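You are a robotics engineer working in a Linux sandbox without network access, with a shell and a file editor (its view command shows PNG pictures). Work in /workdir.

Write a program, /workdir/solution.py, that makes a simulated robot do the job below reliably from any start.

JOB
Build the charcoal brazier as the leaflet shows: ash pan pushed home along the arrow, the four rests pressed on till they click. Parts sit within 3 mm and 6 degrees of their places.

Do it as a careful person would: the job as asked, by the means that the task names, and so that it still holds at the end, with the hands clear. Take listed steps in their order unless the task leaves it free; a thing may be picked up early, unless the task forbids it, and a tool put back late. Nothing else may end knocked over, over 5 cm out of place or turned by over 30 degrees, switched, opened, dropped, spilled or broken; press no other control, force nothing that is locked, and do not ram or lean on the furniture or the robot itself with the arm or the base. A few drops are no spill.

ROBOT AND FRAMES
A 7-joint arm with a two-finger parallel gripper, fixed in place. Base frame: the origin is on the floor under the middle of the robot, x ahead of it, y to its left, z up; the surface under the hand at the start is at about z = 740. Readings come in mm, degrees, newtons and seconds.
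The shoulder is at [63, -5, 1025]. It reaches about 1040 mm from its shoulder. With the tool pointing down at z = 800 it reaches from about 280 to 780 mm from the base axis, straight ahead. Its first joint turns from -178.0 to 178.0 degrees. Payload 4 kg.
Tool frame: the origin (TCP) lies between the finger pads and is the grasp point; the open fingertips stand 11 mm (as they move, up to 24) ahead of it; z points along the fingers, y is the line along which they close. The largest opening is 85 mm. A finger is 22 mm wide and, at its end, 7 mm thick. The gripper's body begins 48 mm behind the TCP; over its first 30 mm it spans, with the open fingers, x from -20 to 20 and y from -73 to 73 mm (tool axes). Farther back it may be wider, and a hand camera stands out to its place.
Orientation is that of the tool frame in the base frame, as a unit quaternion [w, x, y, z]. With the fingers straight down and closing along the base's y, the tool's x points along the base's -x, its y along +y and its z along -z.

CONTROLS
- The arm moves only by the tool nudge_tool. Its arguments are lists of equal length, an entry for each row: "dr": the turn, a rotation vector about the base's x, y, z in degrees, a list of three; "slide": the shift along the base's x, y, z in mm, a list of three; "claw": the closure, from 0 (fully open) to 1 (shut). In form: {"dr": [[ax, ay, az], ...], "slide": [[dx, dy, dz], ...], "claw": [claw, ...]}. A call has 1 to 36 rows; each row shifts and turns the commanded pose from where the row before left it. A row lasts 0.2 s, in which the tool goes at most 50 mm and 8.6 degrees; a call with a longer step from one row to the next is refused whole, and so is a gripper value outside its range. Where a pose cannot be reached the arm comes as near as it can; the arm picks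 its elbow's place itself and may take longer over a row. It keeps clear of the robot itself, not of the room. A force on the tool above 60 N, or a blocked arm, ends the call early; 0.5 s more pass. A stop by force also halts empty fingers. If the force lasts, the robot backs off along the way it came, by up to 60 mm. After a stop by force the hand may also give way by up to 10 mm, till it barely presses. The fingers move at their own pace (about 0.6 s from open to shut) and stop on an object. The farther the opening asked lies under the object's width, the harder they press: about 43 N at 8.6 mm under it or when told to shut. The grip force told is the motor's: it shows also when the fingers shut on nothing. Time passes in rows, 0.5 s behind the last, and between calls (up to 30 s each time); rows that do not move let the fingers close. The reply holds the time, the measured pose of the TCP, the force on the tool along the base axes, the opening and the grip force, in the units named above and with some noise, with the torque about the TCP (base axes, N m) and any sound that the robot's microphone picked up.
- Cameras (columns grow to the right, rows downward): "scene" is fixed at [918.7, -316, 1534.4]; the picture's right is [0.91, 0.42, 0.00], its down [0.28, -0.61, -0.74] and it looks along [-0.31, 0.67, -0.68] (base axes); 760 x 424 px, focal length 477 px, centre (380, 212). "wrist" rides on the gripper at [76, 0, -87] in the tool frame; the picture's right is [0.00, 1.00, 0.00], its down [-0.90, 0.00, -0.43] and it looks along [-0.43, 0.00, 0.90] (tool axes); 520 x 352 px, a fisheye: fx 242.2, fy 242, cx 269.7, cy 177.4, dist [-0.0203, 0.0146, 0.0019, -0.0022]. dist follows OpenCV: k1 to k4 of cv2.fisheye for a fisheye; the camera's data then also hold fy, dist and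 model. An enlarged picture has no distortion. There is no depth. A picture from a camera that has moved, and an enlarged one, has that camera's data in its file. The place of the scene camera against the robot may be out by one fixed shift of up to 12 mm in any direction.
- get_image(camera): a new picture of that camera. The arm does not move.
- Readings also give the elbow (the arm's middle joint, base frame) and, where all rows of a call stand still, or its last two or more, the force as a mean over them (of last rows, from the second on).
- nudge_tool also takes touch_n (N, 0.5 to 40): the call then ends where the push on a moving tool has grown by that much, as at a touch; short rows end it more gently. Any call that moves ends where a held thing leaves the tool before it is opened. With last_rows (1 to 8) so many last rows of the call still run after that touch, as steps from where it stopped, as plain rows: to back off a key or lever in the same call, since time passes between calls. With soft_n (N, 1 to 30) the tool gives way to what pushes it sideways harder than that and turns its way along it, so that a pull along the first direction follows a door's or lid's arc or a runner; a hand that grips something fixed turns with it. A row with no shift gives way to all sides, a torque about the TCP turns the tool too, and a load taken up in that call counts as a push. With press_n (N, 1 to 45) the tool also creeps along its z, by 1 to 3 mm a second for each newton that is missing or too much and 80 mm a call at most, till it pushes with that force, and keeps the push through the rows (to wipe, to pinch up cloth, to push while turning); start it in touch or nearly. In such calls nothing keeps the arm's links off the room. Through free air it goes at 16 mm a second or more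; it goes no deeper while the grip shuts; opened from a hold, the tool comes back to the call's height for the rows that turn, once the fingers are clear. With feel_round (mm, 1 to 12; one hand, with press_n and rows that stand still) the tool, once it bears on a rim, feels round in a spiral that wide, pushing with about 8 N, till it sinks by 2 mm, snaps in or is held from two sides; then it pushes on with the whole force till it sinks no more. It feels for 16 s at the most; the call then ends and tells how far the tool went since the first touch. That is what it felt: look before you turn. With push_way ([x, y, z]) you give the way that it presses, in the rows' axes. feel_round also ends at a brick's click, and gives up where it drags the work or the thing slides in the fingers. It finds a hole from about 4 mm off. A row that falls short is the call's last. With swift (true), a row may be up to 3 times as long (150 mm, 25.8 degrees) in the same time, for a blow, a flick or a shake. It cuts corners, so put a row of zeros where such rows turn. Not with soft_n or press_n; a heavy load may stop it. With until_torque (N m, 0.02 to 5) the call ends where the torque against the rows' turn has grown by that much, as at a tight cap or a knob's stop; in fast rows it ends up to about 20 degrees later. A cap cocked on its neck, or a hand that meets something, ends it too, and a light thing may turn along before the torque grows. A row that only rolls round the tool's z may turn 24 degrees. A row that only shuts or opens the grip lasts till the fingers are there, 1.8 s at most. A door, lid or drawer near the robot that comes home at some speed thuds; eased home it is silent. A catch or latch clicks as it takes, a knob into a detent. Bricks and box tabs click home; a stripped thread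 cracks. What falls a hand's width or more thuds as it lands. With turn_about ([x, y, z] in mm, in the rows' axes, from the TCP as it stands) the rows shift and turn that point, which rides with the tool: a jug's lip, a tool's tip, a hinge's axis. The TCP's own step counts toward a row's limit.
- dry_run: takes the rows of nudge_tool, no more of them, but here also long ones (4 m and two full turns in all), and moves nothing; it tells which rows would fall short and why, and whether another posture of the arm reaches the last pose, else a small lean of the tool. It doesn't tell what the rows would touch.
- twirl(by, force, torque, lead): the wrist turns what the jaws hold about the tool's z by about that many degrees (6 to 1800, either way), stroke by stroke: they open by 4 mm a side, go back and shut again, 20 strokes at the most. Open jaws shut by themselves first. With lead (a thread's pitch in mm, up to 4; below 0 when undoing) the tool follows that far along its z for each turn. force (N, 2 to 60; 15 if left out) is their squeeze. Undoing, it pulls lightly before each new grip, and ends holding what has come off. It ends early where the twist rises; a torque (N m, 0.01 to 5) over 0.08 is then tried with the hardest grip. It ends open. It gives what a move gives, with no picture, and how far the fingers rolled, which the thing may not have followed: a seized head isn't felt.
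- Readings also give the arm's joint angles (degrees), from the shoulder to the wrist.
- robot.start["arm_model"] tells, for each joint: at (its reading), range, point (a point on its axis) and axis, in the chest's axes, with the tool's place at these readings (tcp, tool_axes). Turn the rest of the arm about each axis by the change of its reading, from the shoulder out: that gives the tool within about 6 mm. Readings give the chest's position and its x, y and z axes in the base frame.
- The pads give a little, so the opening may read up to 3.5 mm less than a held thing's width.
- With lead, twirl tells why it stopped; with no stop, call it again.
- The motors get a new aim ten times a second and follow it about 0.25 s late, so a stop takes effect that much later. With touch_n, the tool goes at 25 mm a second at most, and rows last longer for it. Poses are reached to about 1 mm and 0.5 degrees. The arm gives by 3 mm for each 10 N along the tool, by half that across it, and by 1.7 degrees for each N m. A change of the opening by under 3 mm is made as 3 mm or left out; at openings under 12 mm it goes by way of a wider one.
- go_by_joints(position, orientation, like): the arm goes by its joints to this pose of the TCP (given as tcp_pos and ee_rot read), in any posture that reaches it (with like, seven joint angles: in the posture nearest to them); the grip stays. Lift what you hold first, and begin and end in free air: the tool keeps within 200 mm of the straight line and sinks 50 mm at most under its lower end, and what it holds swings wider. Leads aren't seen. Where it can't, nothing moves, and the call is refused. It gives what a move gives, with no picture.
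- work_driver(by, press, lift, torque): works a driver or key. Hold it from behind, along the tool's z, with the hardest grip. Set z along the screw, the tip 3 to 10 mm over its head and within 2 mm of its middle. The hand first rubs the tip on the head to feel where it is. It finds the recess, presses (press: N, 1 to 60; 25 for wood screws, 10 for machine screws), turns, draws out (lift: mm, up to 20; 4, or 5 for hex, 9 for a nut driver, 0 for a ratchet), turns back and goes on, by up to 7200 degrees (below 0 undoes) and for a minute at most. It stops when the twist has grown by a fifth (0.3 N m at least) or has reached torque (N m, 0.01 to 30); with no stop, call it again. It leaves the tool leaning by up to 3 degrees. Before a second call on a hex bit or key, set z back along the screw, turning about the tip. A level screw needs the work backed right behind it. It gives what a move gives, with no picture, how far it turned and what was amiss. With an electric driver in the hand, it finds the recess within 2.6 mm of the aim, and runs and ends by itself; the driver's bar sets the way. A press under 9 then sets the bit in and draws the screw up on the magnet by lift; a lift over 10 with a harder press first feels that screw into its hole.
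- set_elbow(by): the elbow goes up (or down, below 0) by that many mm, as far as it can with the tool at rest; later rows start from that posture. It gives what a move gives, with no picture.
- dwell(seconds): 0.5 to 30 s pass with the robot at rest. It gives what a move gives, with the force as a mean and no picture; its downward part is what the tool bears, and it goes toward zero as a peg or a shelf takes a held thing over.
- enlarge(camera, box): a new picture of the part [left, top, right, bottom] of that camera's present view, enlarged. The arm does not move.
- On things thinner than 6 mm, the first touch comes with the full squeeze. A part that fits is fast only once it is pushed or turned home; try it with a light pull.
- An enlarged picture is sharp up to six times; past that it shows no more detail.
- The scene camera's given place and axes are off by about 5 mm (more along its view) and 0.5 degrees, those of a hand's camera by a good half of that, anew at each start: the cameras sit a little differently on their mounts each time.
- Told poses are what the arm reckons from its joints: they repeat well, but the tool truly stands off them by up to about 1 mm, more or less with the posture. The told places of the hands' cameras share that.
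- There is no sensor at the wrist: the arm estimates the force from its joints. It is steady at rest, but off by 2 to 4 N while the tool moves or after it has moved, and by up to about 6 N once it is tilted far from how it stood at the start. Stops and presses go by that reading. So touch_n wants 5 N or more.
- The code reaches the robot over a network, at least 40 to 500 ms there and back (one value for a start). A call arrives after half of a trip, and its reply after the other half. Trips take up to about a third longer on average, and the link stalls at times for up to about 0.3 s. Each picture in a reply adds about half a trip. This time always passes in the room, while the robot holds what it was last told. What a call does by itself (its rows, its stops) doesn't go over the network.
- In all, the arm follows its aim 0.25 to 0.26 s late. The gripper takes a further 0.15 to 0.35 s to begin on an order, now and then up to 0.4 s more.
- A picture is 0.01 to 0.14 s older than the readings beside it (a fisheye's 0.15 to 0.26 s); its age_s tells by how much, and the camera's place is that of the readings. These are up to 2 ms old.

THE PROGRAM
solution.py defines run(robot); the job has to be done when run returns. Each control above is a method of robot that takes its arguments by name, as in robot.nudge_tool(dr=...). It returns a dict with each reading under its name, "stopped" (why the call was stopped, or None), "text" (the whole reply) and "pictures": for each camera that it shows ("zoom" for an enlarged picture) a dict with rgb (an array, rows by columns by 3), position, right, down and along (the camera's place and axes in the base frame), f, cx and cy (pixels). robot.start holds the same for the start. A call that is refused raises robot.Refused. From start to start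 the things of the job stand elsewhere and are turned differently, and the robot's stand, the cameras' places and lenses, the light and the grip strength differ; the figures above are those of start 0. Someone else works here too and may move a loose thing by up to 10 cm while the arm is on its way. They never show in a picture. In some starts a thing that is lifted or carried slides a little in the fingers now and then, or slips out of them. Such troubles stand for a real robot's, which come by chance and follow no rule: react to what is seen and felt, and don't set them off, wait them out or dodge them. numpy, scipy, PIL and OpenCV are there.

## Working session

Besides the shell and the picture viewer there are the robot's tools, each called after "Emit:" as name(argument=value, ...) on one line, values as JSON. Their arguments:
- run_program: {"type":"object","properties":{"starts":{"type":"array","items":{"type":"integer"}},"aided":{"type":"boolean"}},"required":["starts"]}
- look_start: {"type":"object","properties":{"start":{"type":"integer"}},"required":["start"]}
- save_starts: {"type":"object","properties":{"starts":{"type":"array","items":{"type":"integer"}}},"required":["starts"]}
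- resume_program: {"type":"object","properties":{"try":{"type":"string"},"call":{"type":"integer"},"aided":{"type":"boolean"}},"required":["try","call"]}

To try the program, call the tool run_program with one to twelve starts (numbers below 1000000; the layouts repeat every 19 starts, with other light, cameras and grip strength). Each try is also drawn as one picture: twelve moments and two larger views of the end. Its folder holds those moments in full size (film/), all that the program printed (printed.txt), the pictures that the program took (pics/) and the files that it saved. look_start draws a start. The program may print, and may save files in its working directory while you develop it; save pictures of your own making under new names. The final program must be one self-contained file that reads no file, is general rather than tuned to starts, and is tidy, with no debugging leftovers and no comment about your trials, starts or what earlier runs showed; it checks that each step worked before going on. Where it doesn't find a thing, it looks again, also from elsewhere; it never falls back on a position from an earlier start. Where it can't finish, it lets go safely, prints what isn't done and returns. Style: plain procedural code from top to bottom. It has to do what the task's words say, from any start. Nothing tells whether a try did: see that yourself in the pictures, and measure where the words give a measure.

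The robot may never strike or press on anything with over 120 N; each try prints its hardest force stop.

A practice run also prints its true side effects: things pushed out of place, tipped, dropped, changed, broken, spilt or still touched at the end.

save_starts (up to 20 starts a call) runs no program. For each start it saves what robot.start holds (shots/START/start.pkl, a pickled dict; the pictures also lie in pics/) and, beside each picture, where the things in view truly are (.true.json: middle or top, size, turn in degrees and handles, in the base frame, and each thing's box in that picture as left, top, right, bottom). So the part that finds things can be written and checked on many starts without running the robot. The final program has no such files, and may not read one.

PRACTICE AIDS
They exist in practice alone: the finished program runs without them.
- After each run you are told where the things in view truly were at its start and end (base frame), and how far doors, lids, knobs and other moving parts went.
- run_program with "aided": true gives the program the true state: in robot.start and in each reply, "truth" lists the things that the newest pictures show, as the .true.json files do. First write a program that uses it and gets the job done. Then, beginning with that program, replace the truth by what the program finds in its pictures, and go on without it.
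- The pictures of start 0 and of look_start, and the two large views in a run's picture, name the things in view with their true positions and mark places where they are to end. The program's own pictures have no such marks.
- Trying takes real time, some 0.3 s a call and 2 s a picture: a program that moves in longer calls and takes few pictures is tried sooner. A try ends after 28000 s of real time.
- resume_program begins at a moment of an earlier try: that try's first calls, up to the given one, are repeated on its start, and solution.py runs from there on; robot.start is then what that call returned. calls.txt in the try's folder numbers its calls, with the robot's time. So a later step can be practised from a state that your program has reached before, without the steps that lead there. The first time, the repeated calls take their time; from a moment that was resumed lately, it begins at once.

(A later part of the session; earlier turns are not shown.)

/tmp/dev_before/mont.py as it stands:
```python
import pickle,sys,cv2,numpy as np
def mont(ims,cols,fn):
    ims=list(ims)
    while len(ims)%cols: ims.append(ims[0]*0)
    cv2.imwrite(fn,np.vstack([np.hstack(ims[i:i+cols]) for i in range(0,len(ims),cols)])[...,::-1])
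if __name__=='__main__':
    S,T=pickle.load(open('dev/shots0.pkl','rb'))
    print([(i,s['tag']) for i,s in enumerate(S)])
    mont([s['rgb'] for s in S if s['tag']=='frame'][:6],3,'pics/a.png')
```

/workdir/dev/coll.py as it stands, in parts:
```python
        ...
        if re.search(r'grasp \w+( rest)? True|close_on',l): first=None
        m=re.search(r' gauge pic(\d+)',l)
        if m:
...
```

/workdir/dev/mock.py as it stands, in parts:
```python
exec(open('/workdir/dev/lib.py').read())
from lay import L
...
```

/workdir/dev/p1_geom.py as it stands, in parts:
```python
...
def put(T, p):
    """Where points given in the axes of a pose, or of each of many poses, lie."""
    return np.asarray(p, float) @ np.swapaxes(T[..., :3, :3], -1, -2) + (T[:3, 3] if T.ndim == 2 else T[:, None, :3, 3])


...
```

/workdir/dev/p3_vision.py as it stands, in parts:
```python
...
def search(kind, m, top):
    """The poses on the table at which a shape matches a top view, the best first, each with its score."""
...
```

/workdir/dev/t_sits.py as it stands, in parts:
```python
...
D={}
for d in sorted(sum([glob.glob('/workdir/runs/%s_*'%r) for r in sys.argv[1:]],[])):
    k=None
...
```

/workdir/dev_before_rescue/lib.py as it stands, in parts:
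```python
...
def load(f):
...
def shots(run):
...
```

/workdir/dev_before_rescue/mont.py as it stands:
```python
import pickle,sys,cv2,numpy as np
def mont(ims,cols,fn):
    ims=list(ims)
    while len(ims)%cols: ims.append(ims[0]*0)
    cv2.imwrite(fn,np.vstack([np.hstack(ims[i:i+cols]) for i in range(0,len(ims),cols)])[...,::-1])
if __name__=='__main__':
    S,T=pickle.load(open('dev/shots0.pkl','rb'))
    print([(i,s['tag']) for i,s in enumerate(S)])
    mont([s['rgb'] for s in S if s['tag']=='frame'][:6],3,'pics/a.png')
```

Emit:
run_program(starts=[148,149,150,151,152,153,154,155])

```text
start 148: the program ran to its end; ended at 1210 s after 763 calls; force stops 0; side effects: none; picture: runs/066_start148/film.png
truly, at the start (base frame, mm): brazier frame middle [436.0, 544.0, 803.0], turned -35.0 degrees; brazier front middle [129.0, 526.0, 793.0], turned -45.0 degrees; brazier wall middle [158.0, 554.0, 793.0], turned -45.0 degrees; brazier wall middle [188.0, 585.0, 793.0], turned -45.0 degrees; brazier wall middle [217.0, 613.0, 793.0], turned -45.0 degrees; ash pan middle [292.0, 362.0, 757.0], turned -159.0 degrees; fire bowl middle [349.0, 770.0, 775.0], turned 129.0 degrees; fire grate middle [594.0, 130.0, 756.0], turned -12.0 degrees; round griddle middle [621.0, 377.0, 760.0], turned -47.0 degrees; griddle rest middle [48.0, 617.0, 755.0], turned -169.0 degrees; griddle rest middle [267.0, 518.0, 755.0], turned 93.0 degrees; griddle rest middle [130.0, 750.0, 755.0], turned -50.0 degrees; griddle rest middle [423.0, 283.0, 755.0], turned -161.0 degrees
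truly, at the end (base frame, mm): brazier frame middle [439.0, 495.0, 803.0], turned -65.0 degrees; brazier wall middle [470.0, 426.0, 803.0], turned -155.0 degrees; ash pan middle [415.0, 483.0, 775.0], turned -65.0 degrees; fire bowl middle [440.0, 494.0, 836.0], turned 115.0 degrees; round griddle middle [440.0, 495.0, 894.0], turned -65.0 degrees; griddle rest middle [476.0, 594.0, 868.0], turned 159.0 degrees; griddle rest middle [402.0, 395.0, 868.0], turned 60.0 degrees; griddle rest middle [340.0, 531.0, 868.0], turned -62.0 degrees; griddle rest middle [539.0, 458.0, 868.0], turned -170.0 degrees
Trying again: the wall does not go into its place
Trying again: the wall does not go into the rack
Trying again: the wall does not go into the rack
Trying again: the wall does not go into the rack
Trying again: the wall does not go into its place
Trying again: the wall does not go into the rack
Trying again: the wall does not go into the rack
Trying again: the wall does not go into the rack
Trying again: the wall does not go into the rack
Trying again: the bowl has slid too far in the fingers
Trying again: the griddle has slid too far in the fingers
Trying again: the griddle has left the fingers
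The brazier is built.

start 149: the program ran to its end; ended at 584 s after 401 calls; force stops 0; side effects: none; picture: runs/066_start149/film.png
truly, at the start (base frame, mm): brazier frame middle [568.0, 410.0, 803.0], turned -46.0 degrees; brazier front middle [200.0, 384.0, 793.0], turned -45.0 degrees; brazier wall middle [228.0, 412.0, 793.0], turned -45.0 degrees; brazier wall middle [259.0, 443.0, 793.0], turned -45.0 degrees; brazier wall middle [287.0, 472.0, 793.0], turned -45.0 degrees; ash pan middle [463.0, 228.0, 757.0], turned 5.0 degrees; fire bowl middle [462.0, 653.0, 775.0], turned 75.0 degrees; fire grate middle [719.0, 242.0, 756.0], turned 57.0 degrees; round griddle middle [825.0, 84.0, 760.0], turned 144.0 degrees; griddle rest middle [50.0, 569.0, 755.0], turned 141.0 degrees; griddle rest middle [387.0, 509.0, 755.0], turned 88.0 degrees; griddle rest middle [155.0, 704.0, 755.0], turned -62.0 degrees; griddle rest middle [630.0, -58.0, 755.0], turned 5.0 degrees
truly, at the end (base frame, mm): brazier frame middle [535.0, 406.0, 803.0], turned -21.0 degrees; brazier front middle [508.0, 336.0, 803.0], turned 159.0 degrees; brazier wall middle [605.0, 378.0, 803.0], turned -111.0 degrees; ash pan middle [525.0, 381.0, 775.0], turned -21.0 degrees; fire bowl middle [535.0, 406.0, 836.0], turned 159.0 degrees; round griddle middle [535.0, 406.0, 894.0], turned 160.0 degrees; griddle rest middle [438.0, 363.0, 868.0], turned 147.0 degrees; griddle rest middle [632.0, 449.0, 868.0], turned 98.0 degrees; griddle rest middle [492.0, 503.0, 868.0], turned -53.0 degrees; griddle rest middle [578.0, 309.0, 868.0], turned 14.0 degrees
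The brazier is built.

start 150: the program ran to its end; ended at 995 s after 535 calls; force stops 0; side effects: none; picture: runs/066_start150/film.png
truly, at the start (base frame, mm): brazier frame middle [589.0, 366.0, 803.0], turned 60.0 degrees; brazier front middle [271.0, 313.0, 793.0], turned -45.0 degrees; brazier wall middle [299.0, 342.0, 793.0], turned -45.0 degrees; brazier wall middle [330.0, 373.0, 793.0], turned -45.0 degrees; brazier wall middle [358.0, 401.0, 793.0], turned -45.0 degrees; ash pan middle [477.0, 163.0, 757.0], turned -92.0 degrees; fire bowl middle [447.0, 620.0, 775.0], turned 157.0 degrees; fire grate middle [678.0, 208.0, 756.0], turned -29.0 degrees; round griddle middle [795.0, 10.0, 760.0], turned -127.0 degrees; griddle rest middle [432.0, 312.0, 755.0], turned -61.0 degrees; griddle rest middle [387.0, 453.0, 755.0], turned 130.0 degrees; griddle rest middle [194.0, 502.0, 755.0], turned 83.0 degrees; griddle rest middle [545.0, 50.0, 755.0], turned -80.0 degrees
truly, at the end (base frame, mm): brazier frame middle [536.0, 381.0, 803.0], turned 18.0 degrees; brazier wall middle [512.0, 453.0, 803.0], turned -162.0 degrees; brazier wall middle [465.0, 358.0, 803.0], turned -72.0 degrees; fire bowl middle [536.0, 380.0, 836.0], turned -162.0 degrees; round griddle middle [537.0, 381.0, 894.0], turned -162.0 degrees; griddle rest middle [631.0, 333.0, 868.0], turned -71.0 degrees; griddle rest middle [441.0, 429.0, 868.0], turned 103.0 degrees; griddle rest middle [584.0, 476.0, 868.0], turned 68.0 degrees; griddle rest middle [488.0, 286.0, 868.0], turned -80.0 degrees
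Trying again: the bowl has left the fingers
Trying again: the rest has left the fingers
The brazier is built.

start 151: the program ran to its end; ended at 722 s after 488 calls; force stops 0; side effects: none; picture: runs/066_start151/film.png
truly, at the start (base frame, mm): brazier frame middle [542.0, -44.0, 803.0], turned -90.0 degrees; brazier front middle [313.0, 230.0, 793.0], turned -90.0 degrees; brazier wall middle [353.0, 230.0, 793.0], turned -90.0 degrees; brazier wall middle [397.0, 230.0, 793.0], turned -90.0 degrees; brazier wall middle [437.0, 230.0, 793.0], turned -90.0 degrees; ash pan middle [353.0, -15.0, 757.0], turned 9.0 degrees; fire bowl middle [683.0, 253.0, 775.0], turned -96.0 degrees; fire grate middle [351.0, -362.0, 756.0], turned -166.0 degrees; round griddle middle [544.0, -372.0, 760.0], turned -99.0 degrees; griddle rest middle [505.0, 514.0, 755.0], turned 103.0 degrees; griddle rest middle [552.0, 291.0, 755.0], turned 70.0 degrees; griddle rest middle [430.0, 382.0, 755.0], turned -88.0 degrees; griddle rest middle [377.0, -524.0, 755.0], turned 164.0 degrees
truly, at the end (base frame, mm): brazier frame middle [542.0, -44.0, 803.0], turned -90.0 degrees; brazier front middle [467.0, -43.0, 803.0], turned -90.0 degrees; brazier wall middle [543.0, -119.0, 803.0], turned -180.0 degrees; ash pan middle [515.0, -44.0, 775.0], turned -90.0 degrees; fire bowl middle [543.0, -44.0, 836.0], turned -90.0 degrees; round griddle middle [542.0, -43.0, 894.0], turned -90.0 degrees; griddle rest middle [467.0, -119.0, 868.0], turned 106.0 degrees; griddle rest middle [466.0, 31.0, 868.0], turned -19.0 degrees; griddle rest middle [616.0, 32.0, 868.0], turned -88.0 degrees; griddle rest middle [617.0, -118.0, 868.0], turned 167.0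 degrees; charcoal brazier leaflet middle [857.0, -230.0, 873.0], turned -92.0 degrees
Trying again: the rest has left the fingers
Trying again: the rest has left the fingers
The brazier is built.

start 152: the program ran to its end; ended at 658 s after 432 calls; force stops 0; side effects: none; picture: runs/066_start152/film.png
truly, at the start (base frame, mm): brazier frame middle [604.0, 405.0, 803.0], turned -129.0 degrees; brazier front middle [235.0, 419.0, 793.0], turned -45.0 degrees; brazier wall middle [264.0, 448.0, 793.0], turned -45.0 degrees; brazier wall middle [295.0, 479.0, 793.0], turned -45.0 degrees; brazier wall middle [323.0, 507.0, 793.0], turned -45.0 degrees; ash pan middle [436.0, 265.0, 757.0], turned -163.0 degrees; fire bowl middle [486.0, 707.0, 775.0], turned 108.0 degrees; fire grate middle [675.0, 39.0, 756.0], turned 53.0 degrees; round griddle middle [760.0, 220.0, 760.0], turned -64.0 degrees; griddle rest middle [278.0, 682.0, 755.0], turned 168.0 degrees; griddle rest middle [228.0, 644.0, 755.0], turned -14.0 degrees; griddle rest middle [434.0, 497.0, 755.0], turned -117.0 degrees; griddle rest middle [558.0, 94.0, 755.0], turned 9.0 degrees
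truly, at the end (base frame, mm): brazier frame middle [610.0, 378.0, 803.0], turned -101.0 degrees; brazier wall middle [684.0, 365.0, 803.0], turned -100.0 degrees; brazier wall middle [597.0, 304.0, 803.0], turned 169.0 degrees; ash pan middle [584.0, 384.0, 775.0], turned -101.0 degrees; fire bowl middle [609.0, 377.0, 836.0], turned 79.0 degrees; round griddle middle [610.0, 379.0, 894.0], turned -101.0 degrees; griddle rest middle [550.0, 465.0, 868.0], turned 157.0 degrees; griddle rest middle [523.0, 318.0, 868.0], turned -24.0 degrees; griddle rest middle [698.0, 438.0, 868.0], turned -127.0 degrees; griddle rest middle [670.0, 290.0, 868.0], turned 0.0 degrees
The brazier is built.

start 153: the program ran to its end; ended at 904 s after 487 calls; force stops 0; side effects: none; picture: runs/066_start153/film.png
truly, at the start (base frame, mm): brazier frame middle [500.0, 496.0, 803.0], turned 46.0 degrees; brazier front middle [165.0, 419.0, 793.0], turned -45.0 degrees; brazier wall middle [193.0, 448.0, 793.0], turned -45.0 degrees; brazier wall middle [224.0, 479.0, 793.0], turned -45.0 degrees; brazier wall middle [252.0, 507.0, 793.0], turned -45.0 degrees; ash pan middle [574.0, 278.0, 757.0], turned -27.0 degrees; fire bowl middle [443.0, 768.0, 775.0], turned -105.0 degrees; fire grate middle [363.0, 348.0, 756.0], turned 12.0 degrees; round griddle middle [782.0, 129.0, 760.0], turned -65.0 degrees; griddle rest middle [44.0, 633.0, 755.0], turned -123.0 degrees; griddle rest middle [201.0, 736.0, 755.0], turned 22.0 degrees; griddle rest middle [336.0, 570.0, 755.0], turned -48.0 degrees; griddle rest middle [558.0, 78.0, 755.0], turned -67.0 degrees
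truly, at the end (base frame, mm): brazier frame middle [466.0, 501.0, 803.0], turned 22.0 degrees; brazier front middle [495.0, 432.0, 803.0], turned -158.0 degrees; brazier wall middle [397.0, 472.0, 803.0], turned -68.0 degrees; ash pan middle [477.0, 477.0, 775.0], turned 22.0 degrees; fire bowl middle [467.0, 502.0, 836.0], turned -158.0 degrees; round griddle middle [466.0, 501.0, 894.0], turned 22.0 degrees; griddle rest middle [507.0, 599.0, 868.0], turned -133.0 degrees; griddle rest middle [564.0, 460.0, 868.0], turned 12.0 degrees; griddle rest middle [425.0, 403.0, 868.0], turned -51.0 degrees; griddle rest middle [368.0, 542.0, 868.0], turned -82.0 degrees; charcoal brazier leaflet middle [850.0, 492.0, 873.0], turned -41.0 degrees
Trying again: the wall has left the fingers
Trying again: a move was stopped: stopped in row 1: the arm was blocked; the commanded pose is now the measured one
The brazier is built.

start 154: the program ran to its end; ended at 585 s after 381 calls; force stops 0; side effects: none; picture: runs/066_start154/film.png
truly, at the start (base frame, mm): brazier frame middle [573.0, 303.0, 803.0], turned 22.0 degrees; brazier front middle [200.0, 313.0, 793.0], turned -45.0 degrees; brazier wall middle [228.0, 342.0, 793.0], turned -45.0 degrees; brazier wall middle [259.0, 373.0, 793.0], turned -45.0 degrees; brazier wall middle [287.0, 401.0, 793.0], turned -45.0 degrees; ash pan middle [436.0, 161.0, 757.0], turned 53.0 degrees; fire bowl middle [446.0, 548.0, 775.0], turned 119.0 degrees; fire grate middle [680.0, -112.0, 756.0], turned 18.0 degrees; round griddle middle [750.0, 106.0, 760.0], turned 51.0 degrees; griddle rest middle [295.0, 465.0, 755.0], turned 132.0 degrees; griddle rest middle [157.0, 429.0, 755.0],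 turned 122.0 degrees; griddle rest middle [242.0, 569.0, 755.0], turned -110.0 degrees; griddle rest middle [495.0, 52.0, 755.0], turned -125.0 degrees
truly, at the end (base frame, mm): brazier frame middle [573.0, 303.0, 803.0], turned 22.0 degrees; brazier front middle [600.0, 233.0, 803.0], turned -158.0 degrees; brazier wall middle [504.0, 275.0, 803.0], turned -68.0 degrees; ash pan middle [584.0, 279.0, 775.0], turned 22.0 degrees; fire bowl middle [573.0, 302.0, 836.0], turned 22.0 degrees; round griddle middle [573.0, 302.0, 894.0], turned 22.0 degrees; griddle rest middle [614.0, 400.0, 868.0], turned 124.0 degrees; griddle rest middle [670.0, 261.0, 868.0], turned 84.0 degrees; griddle rest middle [475.0, 345.0, 868.0], turned -112.0 degrees; griddle rest middle [531.0, 205.0, 868.0], turned -135.0 degrees; charcoal brazier leaflet middle [882.0, 342.0, 873.0], turned -44.0 degrees
The brazier is built.

start 155: the program ran to its end; ended at 650 s after 444 calls; force stops 0; side effects: none; picture: runs/066_start155/film.png
truly, at the start (base frame, mm): brazier frame middle [542.0, 452.0, 803.0], turned -62.0 degrees; brazier front middle [200.0, 455.0, 793.0], turned -45.0 degrees; brazier wall middle [228.0, 483.0, 793.0], turned -45.0 degrees; brazier wall middle [259.0, 514.0, 793.0], turned -45.0 degrees; brazier wall middle [287.0, 542.0, 793.0], turned -45.0 degrees; ash pan middle [372.0, 308.0, 757.0], turned -104.0 degrees; fire bowl middle [470.0, 704.0, 775.0], turned 47.0 degrees; fire grate middle [575.0, 121.0, 756.0], turned 54.0 degrees; round griddle middle [744.0, 255.0, 760.0], turned -151.0 degrees; griddle rest middle [357.0, 564.0, 755.0], turned 38.0 degrees; griddle rest middle [86.0, 639.0, 755.0], turned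 154.0 degrees; griddle rest middle [309.0, 424.0, 755.0], turned 78.0 degrees; griddle rest middle [788.0, 75.0, 755.0], turned -135.0 degrees
truly, at the end (base frame, mm): brazier frame middle [485.0, 437.0, 803.0], turned -24.0 degrees; brazier wall middle [417.0, 467.0, 803.0], turned -114.0 degrees; ash pan middle [474.0, 413.0, 775.0], turned -24.0 degrees; fire bowl middle [485.0, 437.0, 836.0], turned -24.0 degrees; round griddle middle [484.0, 437.0, 894.0], turned 156.0 degrees; griddle rest middle [584.0, 475.0, 868.0], turned 45.0 degrees; griddle rest middle [446.0, 536.0, 868.0], turned 159.0 degrees; griddle rest middle [523.0, 338.0, 868.0], turned 84.0 degrees; griddle rest middle [386.0, 399.0, 868.0], turned -127.0 degrees; charcoal brazier leaflet middle [851.0, 506.0, 873.0], turned -46.0 degrees
The brazier is built.
```

```bash
cd /workdir && grep -n "" runs/066_start148/log.txt | sed -n '1,400p' | cut -c1-190 | awk '/does not go into its place/{c++} {l[NR]=$0} END{for(i=1;i<=NR;i++) if(l[i]~/does not go into its place/){for(j=i-42;j<=i+32;j++)print l[j]; exit}}'
```

```text
38:  180   feel short -0.4
39:  182   grasp frame True gap 20.0 lean 12 j1-az -9 j2.. [ 64 -29  43  28  66  -6] F 35
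40:  182     #73 rows 6 tcp [537.9 537.8 850. ] F [3.  4.6 3. ] gap 20.0 touch 28  
41:  184     #74 rows 6 tcp [539.9 510.7 850.3] F [0.2 2.2 1.5] gap 20.0 touch 28  
42:  185     #75 rows 6 tcp [537.6 482.8 850.3] F [ 2.5  4.7 -0.7] gap 20.0 touch 28  
43:  187     #76 rows 5 tcp [532.2 459.5 850.8] F [1.9 5.1 0.4] gap 20.0 touch 28  
44:  193 seek #78
45:  197   spot frame True pic19 share [0.86, 0.86] -
46:  197 install ======== wall #82
47:  207   confirm wall True pic20 share [0.93] -
48:  208     #89 rows 9 tcp [160.7 553.3 834. ] F [0.8 0.9 0.2] gap 21.5 touch 13.0  
49:  210   feel short 0.7
50:  213   grasp wall True gap 2.0 lean 12 j1-az -27 j2.. [ 54 -50  85  37  52  32] F 29
51:  215   gauge pic21 share [0.91, 0.92] moved [ 0.   0.  -1.   0.3  0.   0.1] - 
52:  215 line_up #93
53:  221   confirm frame True pic22 share [0.9] -
54:  224   gauge pic23 share [1.0, 1.0] moved [ 0.   0.  -1.   0.2  0.   0.1] - 
55:  225     #102 rows 25 tcp [508.1 524.4 843.8] F [-2.2  0.8  3.7] gap 2.0 touch 13.0  
56:  230   feel short 3.6
57:  238   confirm frame True pic24 share [0.88] -
58:  238   sits True pic24 share [0.98] off [ 0.1  0.2  1.7 -0.4  0.  -0.1] | -
59:  238 install ======== wall #108
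60:  245   confirm wall True pic25 share [0.91] -
61:  246     #115 rows 9 tcp [188.  582.2 833.3] F [0.8 1.3 0.9] gap 22.0 touch 13.0  
62:  249   feel short -0.5
63:  250   grasp wall True gap 2.0 lean 12 j1-az -24 j2.. [ 57 -50  76  36  57  37] F 29
64:  253   gauge pic26 share [0.78, 0.77] moved [-1.6 -0.2  0.5  0.3 -0.2 -0. ] - 
65:  253 line_up #119
66:  261   confirm frame True pic27 share [0.82] -
67:  263   gauge pic28 share [0.84, 0.76] moved [-1.5 -0.1  1.1  0.2 -0.  -0. ] - 
68:  264     #128 rows 25 tcp [406.  562.1 867.6] F [-3.8 -2.4  0. ] gap 2.0 touch 13.0 stopped in row 23: the force on the tool changed by as much  
69:  270   feel short 25.5
70:  270 line_up #128
71:  274   confirm frame True pic29 share [0.82] -
72:  276   gauge pic30 share [0.83, 0.81] moved [-1.6 -0.1  0.9  0.2 -0.   0. ] - 
73:  278     #137 rows 25 tcp [406.  562.  867.6] F [ 0.  -1.6  0.6] gap 2.0 touch 13.0 stopped in row 23: the force on the tool changed by as much  
74:  283   feel short 26.0
75:  283 line_up #137
76:  287   confirm frame True pic31 share [0.81] -
77:  289   gauge pic32 share [0.78, 0.82] moved [ 1.4 -0.1  0.3  0.2  0.1  0. ] - 
78:  290     #146 rows 25 tcp [404.2 561.7 867.6] F [ 1.5 -1.4  2.6] gap 2.0 touch 13.0 stopped in row 23: the force on the tool changed by as much  
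79:  296   feel short 26.8
80:  296 !! install #146 the wall does not go into its place
81:  296 recover #146
82:  296 put_in_rack #146
83:  302   confirm rack True pic33 share [0.77] -
84:  304   gauge pic34 share [0.61, 0.63] moved [-1.6 -0.1  0.7  0.2 -0.  -0. ] - 
85:  307     #154 rows 9 tcp [188.7 586.3 875.9] F [-0.5  0.6 -1.9] gap 2.5 touch 13.0 stopped in row 4: the force on the tool changed by as much a 
86:  308   feel short 42.5
87:  309     #156 rows 8 tcp [187.9 583.5 857.4] F [0.6 0.7 0.5] gap 2.0 touch 13.0 stopped in row 6: the force on the tool changed by as much a 
88:  311   feel short 23.8
89:  312     #158 rows 8 tcp [189.3 584.4 857.3] F [0.8 0.5 0.8] gap 2.5 touch 13.0 stopped in row 6: the force on the tool changed by as much a 
90:  314   feel short 23.7
91:  315     #160 rows 8 tcp [186.8 581.7 857.2] F [-0.2  1.2  0.1] gap 2.0 touch 13.0 stopped in row 6: the force on the tool changed by as much a 
92:  317   feel short 23.8
93:  318     #162 rows 8 tcp [189.7 586.  857.2] F [1.3 1.4 1.7] gap 2.5 touch 13.0 stopped in row 6: the force on the tool changed by as much a 
94:  320   feel short 23.1
95:  321     #164 rows 8 tcp [185.2 580.9 857.4] F [1.5 2.3 1.6] gap 2.0 touch 13.0 stopped in row 6: the force on the tool changed by as much a 
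96:  323   feel short 24.0
97:  324     #166 rows 8 tcp [191.  586.1 857.4] F [2.  0.9 2.5] gap 2.5 touch 13.0 stopped in row 6: the force on the tool changed by as much a 
98:  326   feel short 23.4
99:  326 !! put_in_rack #166 the wall does not go into the rack
100:  326 recover #166
101:  326 put_in_rack #166
102:  330   confirm rack True pic35 share [0.79] -
103:  332   gauge pic36 share [0.71, 0.78] moved [-0.5 -0.2  0.4  0.4 -0.  -0.2] - 
104:  335     #174 rows 8 tcp [188.6 583.8 857.4] F [-0.8  2.3  0.6] gap 2.0 touch 13.0 stopped in row 6: the force on the tool changed by as much a 
105:  337   feel short 24.2
106:  338     #176 rows 8 tcp [188.5 581.6 857.5] F [0.8 1.5 0.4] gap 2.0 touch 13.0 stopped in row 6: the force on the tool changed by as much a 
107:  340   feel short 24.6
108:  341     #178 rows 8 tcp [189.8 584.  857.5] F [ 0.4 -0.1  1.8] gap 2.5 touch 13.0 stopped in row 6: the force on the tool changed by as much a 
109:  343   feel short 23.8
110:  344     #180 rows 8 tcp [187.4 581.5 857.3] F [ 1.   0.8 -0.1] gap 2.0 touch 13.0 stopped in row 6: the force on the tool changed by as much a 
111:  346   feel short 24.4
112:  347     #182 rows 8 tcp [191.1 584.3 857.1] F [ 1.6  2.2 -0.2] gap 2.5 touch 13.0 stopped in row 6: the force on the tool changed by as much a 
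```

```bash
cd /workdir && grep -n -B16 -A10 "arm was blocked" runs/066_start153/log.txt | cut -c1-220 | head -50
```

```text
194-  631 install ======== rest #330
195-  637   confirm rest True pic67 share [0.81] -
196-  637   confirm rest True pic67 share [0.6] -
197-  645   spot rest True pic68 share [0.88, 0.86] -
198-  647     #340 rows 9 tcp [ 41.5 629.5 768.2] F [-0.6 -1.8 -1.9] gap 44.0 touch 13.0  
199-  649   feel short -0.1
200-  651   grasp rest True gap 25.9 lean 12 j1-az 6 j2.. [ 54  12  78  -4  40 -32] F 26
201-  654   gauge pic69 share [0.91, 0.9] moved [ 0.4 -0.2  0.3  0.2 -0.2 -0.1] - 
202-  662   confirm frame True pic70 share [0.65] -
203-  666   gauge pic71 share [0.92, 0.92] moved [ 0.5 -0.2  0.1  0.2 -0.4 -0.1] - 
204-  666   find_pin pic71 share 0.97 off [-0.4 -1.5]
205-  668     #353 rows 7 tcp [507.  595.2 882.4] F [-1.2 -1.9  3.5] gap 25.9 touch 13.0  
206-  671   feel short 2.3
207-  671     #354 rows 10 tcp [508.  596.5 877.5] F [ -7.9 -12.6  32.6] gap 25.9 touch None  
208-  682     #359 rows 4 tcp [506.2 596.  905.5] F [-1.  -4.  -1.5] gap 10.0 touch 13.0  
209-  684   feel short 0.0
210:  684     #360 rows 10 tcp [506.8 594.9 900.3] F [-3.8 -7.3  0.8] gap 10.0 touch None stopped in row 10: the arm was blocked; the commanded pose i snap
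211-  688 install ======== rest #361
212:  688     #362 rows 1 tcp [504.7 596.7 901.6] F [  1.7   4.  -11.4] gap 10.0 touch None stopped in row 1: the arm was blocked; the commanded pose is 
213:  690 !! move #362 a move was stopped: stopped in row 1: the arm was blocked; the commanded pose is now the measured one
214-  690 recover #362
215-  694 install ======== rest #364
216-  699   confirm rest True pic72 share [0.89] -
217-  707   spot rest True pic73 share [0.88, 0.88] -
218-  709     #374 rows 9 tcp [558.6  78.1 766.6] F [ 0.2 -1.5 -0.3] gap 44.0 touch 13.0  
219-  711   feel short -0.0
220-  713   grasp rest True gap 25.7 lean 0 j1-az 7 j2.. [ 46  11  95 -12  40  32] F 26
221-  716   gauge pic74 share [0.81, 0.8] moved [-1.2 -0.4  0.1 -0.1 -0.4  0. ] - 
222-  724   confirm frame True pic75 share [0.62] -
223-  728   gauge pic76 share [0.76, 0.75] moved [-1.  -0.3 -0.1  0.1 -0.6  0. ] - 
```

```bash
cd /workdir && sed -n '353,366p' runs/066_start153/calls.txt | cut -c1-260; grep -n "" runs/066_start148/log.txt | sed -n '112,215p' | grep -v -e "feel short" -e " rows " | cut -c1-170; cat dev/strip.py; export OMP_NUM_THREADS=1; python dev/strip.py 066_start148 "[23,26,28,30,33,34]"
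```

```text
353 670.6 s nudge_tool
354 673.5 s nudge_tool
355 675.8 s nudge_tool
356 678.4 s nudge_tool
357 680.5 s nudge_tool
358 681.8 s nudge_tool
359 683.6 s nudge_tool
360 687.0 s nudge_tool
361 688.3 s nudge_tool
362 689.9 s nudge_tool
363 692.7 s nudge_tool
364 693.9 s nudge_tool
365 697.9 s nudge_tool
366 699.2 s dwell
118:  355 !! put_in_rack #186 the wall does not go into the rack
119:  355 recover #186
120:  355 put_in_rack #186
121:  360   confirm rack True pic37 share [0.76] -
122:  361   gauge pic38 share [0.77, 0.78] moved [-0.4 -0.2  0.1  0.5 -0.  -0.2] - 
137:  379 !! put_in_rack #206 the wall does not go into the rack
138:  379 recover #206
139:  379 put_in_rack #206
140:  383   confirm rack True pic39 share [0.92] -
141:  384   gauge pic40 share [0.75, 0.88] moved [-2.2 -0.1 11.2  0.3 -0.   0.1] - 
144:  393 install ======== wall #216
145:  402   confirm wall True pic41 share [0.95] -
148:  407   grasp wall True gap 2.0 lean 12 j1-az 5 j2.. [  56   12   58    0   74 -125] F 29
149:  409   gauge pic42 share [0.79, 0.79] moved [ 1.4 -0.1  1.   0.3  0.1 -0. ] - 
150:  409 line_up #227
151:  415   confirm frame True pic43 share [0.84] -
152:  418   gauge pic44 share [0.83, 0.85] moved [-0.3 -0.1  0.9  0.1  0.1  0.1] - 
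155:  424 line_up #236
156:  429   confirm frame True pic45 share [0.87] -
157:  431   gauge pic46 share [0.81, 0.81] moved [ 1.9 -0.1  0.9  0.2 -0.   0. ] - 
160:  438 line_up #245
161:  442   confirm frame True pic47 share [0.89] -
162:  444   gauge pic48 share [0.83, 0.82] moved [-0.4 -0.   1.2  0.1 -0.   0.1] - 
165:  451 !! install #254 the wall does not go into its place
166:  451 recover #254
167:  451 put_in_rack #254
168:  458   confirm rack True pic49 share [0.77] -
169:  460   gauge pic50 share [0.87, 0.89] moved [-1.8 -0.2  0.4  0.3 -0.  -0.1] - 
184:  483 !! put_in_rack #274 the wall does not go into the rack
185:  483 recover #274
186:  483 put_in_rack #274
187:  487   confirm rack True pic51 share [0.79] -
188:  489   gauge pic52 share [0.83, 0.86] moved [-1.9 -0.2  0.6  0.2 -0.1 -0. ] - 
203:  508 !! put_in_rack #294 the wall does not go into the rack
204:  508 recover #294
205:  508 put_in_rack #294
206:  512   confirm rack True pic53 share [0.82] -
207:  513   gauge pic54 share [0.85, 0.84] moved [-2.  -0.2  0.1  0.4 -0.1 -0.1] - 
import sys,pickle,cv2,numpy as np,glob
Z=pickle.load(open(glob.glob('/workdir/runs/%s*/shots.pkl'%sys.argv[1])[0],'rb')); idx=eval(sys.argv[2]) if len(sys.argv)>2 else range(len(Z)); K=int(sys.argv[3]) if len(sys.argv)>3 else 400
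ims=[]
for i in idx:
    im=cv2.imdecode(Z[i]['rgb'],1)[...,::-1]; s=K/max(im.shape[:2]); im=cv2.resize(im,None,fx=s,fy=s,interpolation=cv2.INTER_AREA); o=np.zeros((K,K,3),np.uint8); o[:im.shape[0],:im.shape[1]]=im[:K,:K]; cv2.putText(o,str(i),(3,18),0,.6,(0,0,255),2); ims.append(o)
n=min(len(ims),1600//K); ims+=[ims[0]*0]*(-len(ims)%n); cv2.imwrite('/tmp/m.png',np.vstack([np.hstack(ims[k:k+n]) for k in range(0,len(ims),n)]))
```

View /tmp/m.png

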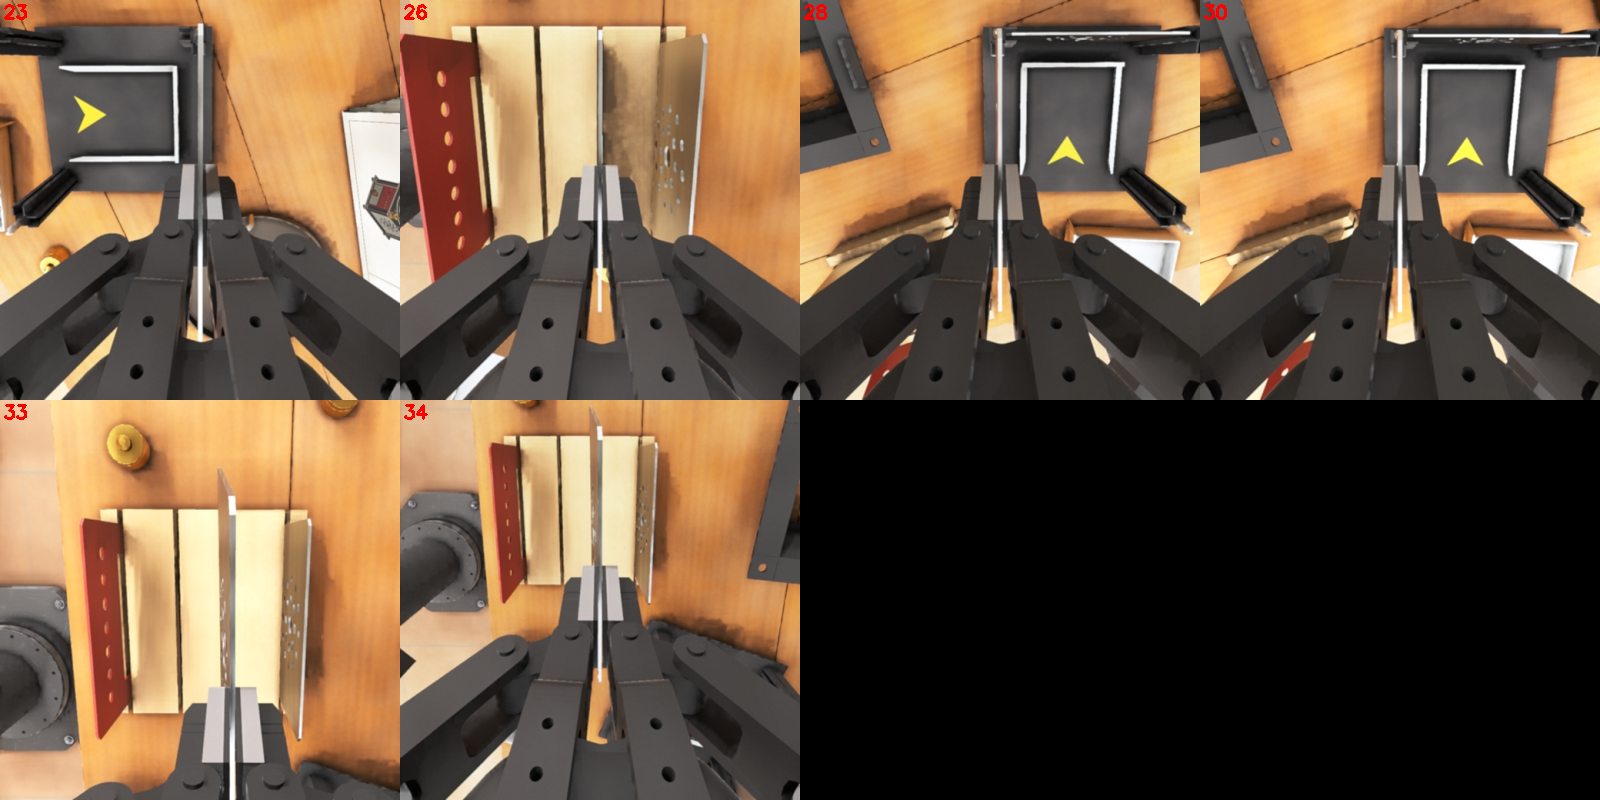

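```bash
cd /workdir && cat dev/lib.py | head -50; grep -n -e "feel short" -e "====" -e "grasp" -e "!!" -e "gauge" runs/066_start148/log.txt | sed -n '60,175p' | grep -v "feel short 2[34]" | cut -c1-130 | tail -62
```

```text
import pickle,glob,sys,time,json
src=''.join(open(f).read() for f in sorted(glob.glob('/workdir/dev/p[0-9]_*.py')))
exec(compile(src,'SRC','exec'))
sys.path.insert(0,'/workdir/dev')
from mont import mont
np.set_printoptions(precision=2,suppress=True,linewidth=200)
FINGER_SOLIDS=9
SURVEYS=sorted(glob.glob('/workdir/runs/01[12]_start*/survey.pkl'),key=lambda f:int(f.split('start')[1].split('/')[0]))
def load(f):
    n=int(f.split('start')[1].split('/')[0]); shots=pickle.load(open(f,'rb')); S.mount=mount_of(shots[0],shots[0]['tool']); V=[]; truth=[]
    for z in shots:
        S.tool=z['tool']; S.gap=z['gap']; v=view_of(z); v.rgb=z['rgb']; V.append(v)
        for t in z['truth']:
            if not any(np.linalg.norm(np.subtract(t['centre'],u['centre']))<5 for u in truth): truth.append(t)
    T={}
    for t in truth: T.setdefault(t['name'].split()[-1],[]).append(flat(*t['centre'][:2],740,t['yaw']))
    p=np.mean([t[:3,3] for t in T['front']+T['wall']],0); T['rack']=[flat(*p,yaw_of(T['front'][0]))]
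    return n,V,T
def draw(m,T,v,blinds=(),im=None):
    im=v.rgb.copy() if im is None else im
    P,pull,prof=edge_profiles(m,T,v,blinds,3)
    if len(P):
        o,w=nearest_edges(prof)
        for q,oo,ww in zip(project(v,P)[0],o,w): cv2.circle(im,tuple((q*16).astype(int)),12,(0,255,0) if ww>.3 and abs(oo)<1 else (255,0,255),-1,cv2.LINE_AA,4)
    return im
def err(P,G,k): 
    D=inv(G)@P; return np.r_[P[:3,3]-G[:3,3],wrap(yaw_of(D),PERIOD[k] or 1e-3)]
def shots(run):
    Z=pickle.load(open(glob.glob('/workdir/runs/%s/shots.pkl'%run)[0],'rb'))
    if 'mount' not in Z[0]:
        S.mount=mount_of(Z[0],Z[0]['tool'])
        for z in Z: z['mount']=S.mount
        V=[state(z) for z in Z[5:8]]; T=Z[8]['things'][0][2]
        T,_=fit(SHAPES['frame'],T,V,(3,3,0,0,0,2),trim=(3.5,3.5,3.5,.3,.3,.3)); T,sh=fit(SHAPES['frame'],T,V,(1,1,0,0,0,.5),trim=(1,1,1,.2,.2,.2))
        print('recal',run,T[:2,3],sh,S.mount[:3,3])
        for z in Z: z['mount']=S.mount
    return Z
def state(z):
    """restore the program's state at a logged picture, give its view"""
    z=dict(z,rgb=cv2.imdecode(z['rgb'],1)); S.tool,S.gap,S.mount,S.grip=z['tool'],z['gap'],z['mount'],z['grip']; S.things=[]; S.held=S.frame=S.rack=None
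    for k,st,T,site in z['things']:
        t=add_thing(k,T,st); t.site=site
        if k=='frame': S.frame=t
        if k=='rack': S.rack=t
    if z['held']: S.held=min((t for t in S.things if t.kind==z['held'] and t.state!='built'),key=lambda t:np.linalg.norm((t.pose-S.tool@S.grip)[:2,3]))
    v=view_of(z); v.rgb=z['rgb']; v.truth=z['truth']; return v
_s=pickle.load(open('/workdir/shots/0/start.pkl','rb')); S.clicked=False; S.held=None; note(_s); S.lens=_s['pictures']['wrist']
def tru(v,kind,near):
    return min((a for a in v.truth if a['name'].split()[-1]==kind),key=lambda a:np.linalg.norm(np.subtract(a['centre'],near[:3])))
def crop(im,v,p,half,K):
268:  630   gauge pic65 share [0.99, 1.0] moved [ 0.5  0.  -0.3  0.1  0.2  0.1] - 
271:  640   gauge pic67 share [0.88, 0.88] moved [ 0.5  0.  -0.3  0.1  0.2  0.1] - 
273:  647   feel short 11.3
276:  654 install ======== front #399
279:  665   feel short 0.1
280:  667   grasp front True gap 2.0 lean 0 j1-az -19 j2.. [ 48 -34  85  30  57  30] F 30
281:  669   gauge pic70 share [0.92, 0.89] moved [-0.3  0.  -0.2  0.   0.2  0. ] - 
284:  677   gauge pic72 share [0.78, 0.78] moved [-0.3  0.1 -0.2 -0.   0.2  0.1] - 
286:  684   feel short 4.0
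289:  692 install ======== pan #425
297:  711   feel short -0.1
298:  713   grasp pan True gap 2.8 lean 8 j1-az -1 j2.. [  41   -1  107   10   38 -145] F 30
299:  715   gauge pic77 share [0.86, 0.87] moved [-0.4  0.2  0.9 -0.1  0.3 -0.1] - 
302:  725   gauge pic79 share [0.87, 0.87] moved [ 0.7  0.2  1.5 -0.8 -4.7  0. ] - 
304:  732   feel short 0.4
305:  733   gauge pic80 share [0.94, 0.87] moved [-0.7 -0.   2.4 -0.3 -4.4  0.3] - 
307:  738   feel short 0.2
309:  739   feel short 0.6
312:  752   feel short -0.8
314:  755   feel short 1.7
317:  762 install ======== bowl #469
322:  777   feel short 0.5
323:  778   grasp bowl True gap 4.0 lean 24 j1-az -6 j2.. [ 64 -18  50  36  51 -48] F 31
324:  781   gauge pic84 share [0.84, 0.84] moved [-1.5 -0.9  1.5 -1.9 -0.1 -0.1] - 
327:  790   gauge pic86 share [0.81, 0.81] moved [-1.4 -1.   2.3 -2.  -0.2 -0.2] - 
329:  795   feel short 7.6
332:  802   gauge pic88 share [0.18, 0.27] moved [-1.4 -1.   2.3 -2.  -0.2 -0.2] - 
333:  802 !! line_up #499 the bowl has slid too far in the fingers
337:  809   feel short 6.4
338:  814 install ======== bowl #505
342:  827   feel short 0.1
343:  829   grasp bowl True gap 4.0 lean 24 j1-az -6 j2.. [ 63 -17  50  35  51 -47] F 32
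344:  831   gauge pic91 share [0.84, 0.84] moved [-0.3 -0.9  1.9 -1.9 -0.1 -0.1] - 
347:  840   gauge pic93 share [0.36, 0.8] moved [-1.5 -1.4  5.6 -4.3 -0.8 -0.5] - 
349:  846   feel short 2.2
352:  853 install ======== grate #534
358:  870   feel short -0.9
359:  872   grasp grate True gap 16.0 lean 0 j1-az -8 j2.. [ 51 -13  83  14  48  24] F 35
360:  874   gauge pic97 share [0.72, 0.72] moved [-0.4  0.3 -0.1 -0.1  0.7  0.1] - 
363:  884   gauge pic99 share [0.74, 0.74] moved [-0.2  0.4 -0.6  0.2  0.8  0.2] - 
365:  890   feel short -0.1
366:  891   gauge pic100 share [0.83, 0.81] moved [ 0.8  0.  -1.1 -0.3  0.2 -0.2] - 
369:  894   feel short 3.6
372:  901 install ======== rest #568
377:  917   feel short 0.3
378:  919   grasp rest True gap 25.2 lean 12 j1-az -1 j2.. [ 38  -1 117  11  14 -19] F 34
379:  921   gauge pic104 share [0.91, 0.9] moved [ 0.5  0.1 -0.1  0.2 -0.1  0.1] - 
381:  930   gauge pic106 share [0.92, 0.94] moved [ 0.9  0.1 -0.5  0.1 -0.3  0.1] - 
384:  934   feel short 1.7
386:  940 install ======== rest #594
392:  956   feel short -0.5
393:  958   grasp rest True gap 25.5 lean 12 j1-az -9 j2.. [ 52 -16  84  22  35 -18] F 35
394:  961   gauge pic109 share [0.77, 0.74] moved [ 0.2  0.1 -0.7  0.2 -0.5 -0.3] - 
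396:  970   gauge pic111 share [0.81, 0.78] moved [ 0.4  0.1 -1.   0.1 -0.6 -0. ] - 
399:  974   feel short 2.1
401:  981 install ======== rest #621
405:  998   feel short -0.1
406: 1000   grasp rest True gap 25.5 lean 12 j1-az -5 j2.. [ 69 -14  42  14  58   0] F 35
407: 1002   gauge pic114 share [0.76, 0.77] moved [-0.3  0.1  0.1  0.2 -0.7 -0. ] - 
409: 1011   gauge pic116 share [0.79, 0.78] moved [-1.   0.1  0.3  0.1 -0.2 -0.1] - 
412: 1015   feel short 1.9
414: 1022 install ======== rest #648
```

```bash
cd /workdir && export OMP_NUM_THREADS=1 && cat > dev/t_panel.py <<'E'
exec(open('/workdir/dev/lib.py').read())
import re,os
C=[]
for d in sorted(sum([glob.glob('/workdir/runs/%s_*'%r) for r in ('044','045','052','054','059','063','064','065','066')],[])):
    if not os.path.exists(d+'/shots.pkl'): continue
    L=open(d+'/log.txt').read().split('\n'); Z=None; k=None; up=False; pic=None
    for l in L:
        if 'install ====' in l: k=l.split()[3]; up=False
        if 'line_up #' in l and '!!' not in l: up=True
        if 'recover' in l: up=False
        m=re.search(r'gauge pic(\d+)',l)
        if m: pic=int(m.group(1))
        m=re.search(r'feel short (\S+)',l)
        if m and up and k in('wall','front'):
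            Z=Z or pickle.load(open(d+'/shots.pkl','rb')); z=Z[pic]; up=False
            gi=[int(x) for x in re.findall(r'grasp (?:wall|front) True.*\n(?:.*\n){0,3}?.*gauge pic(\d+)','\n'.join(L))]; g=max(x for x in gi if x<=pic)
            z=dict(z,taken=Z[g]['grip'])
            believed=put(z['tool']@z['taken'],(0,0,0))[2]-put(z['tool']@Z[pic+1]['grip'],(0,0,0))[2]
            C.append((d[-12:],pic,z,float(m.group(1))-3.3+believed,believed))
pickle.dump(C,open('/workdir/dev/panels.pkl','wb'))
print(len(C)); print(np.sort([c[3] for c in C]).round(0)[::-1][:60]); print([(c[0],c[1],round(c[3]),round(c[4])) for c in C if c[3]>9])
E
python dev/t_panel.py
```

```text
295
[91. 91. 91. 24. 24. 23. 21. 20. 20. 14. 11. 10. 10.  9.  8.  7.  7.  6.  6.  6.  5.  5.  5.  5.  5.  5.  4.  4.  3.  3.  3.  3.  1.  1.  1.  1.  1.  1.  1.  1.  1.  1.  1.  1.  1.  1.  1.  1.  1.
  1.  1.  1.  1.  1.  1.  1.  1.  1.  1.  1.]
[('/044_start71', 28, 10, 12), ('/044_start71', 33, 91, 18), ('/044_start71', 35, 91, 17), ('/044_start71', 37, 91, 17), ('/044_start72', 35, 11, 14), ('/044_start73', 29, 14, 17), ('054_start114', 18, 10, 1), ('066_start148', 28, 24, 1), ('066_start148', 30, 24, 1), ('066_start148', 32, 23, 0), ('066_start148', 44, 21, 1), ('066_start148', 46, 20, 0), ('066_start148', 48, 20, 1)]
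```

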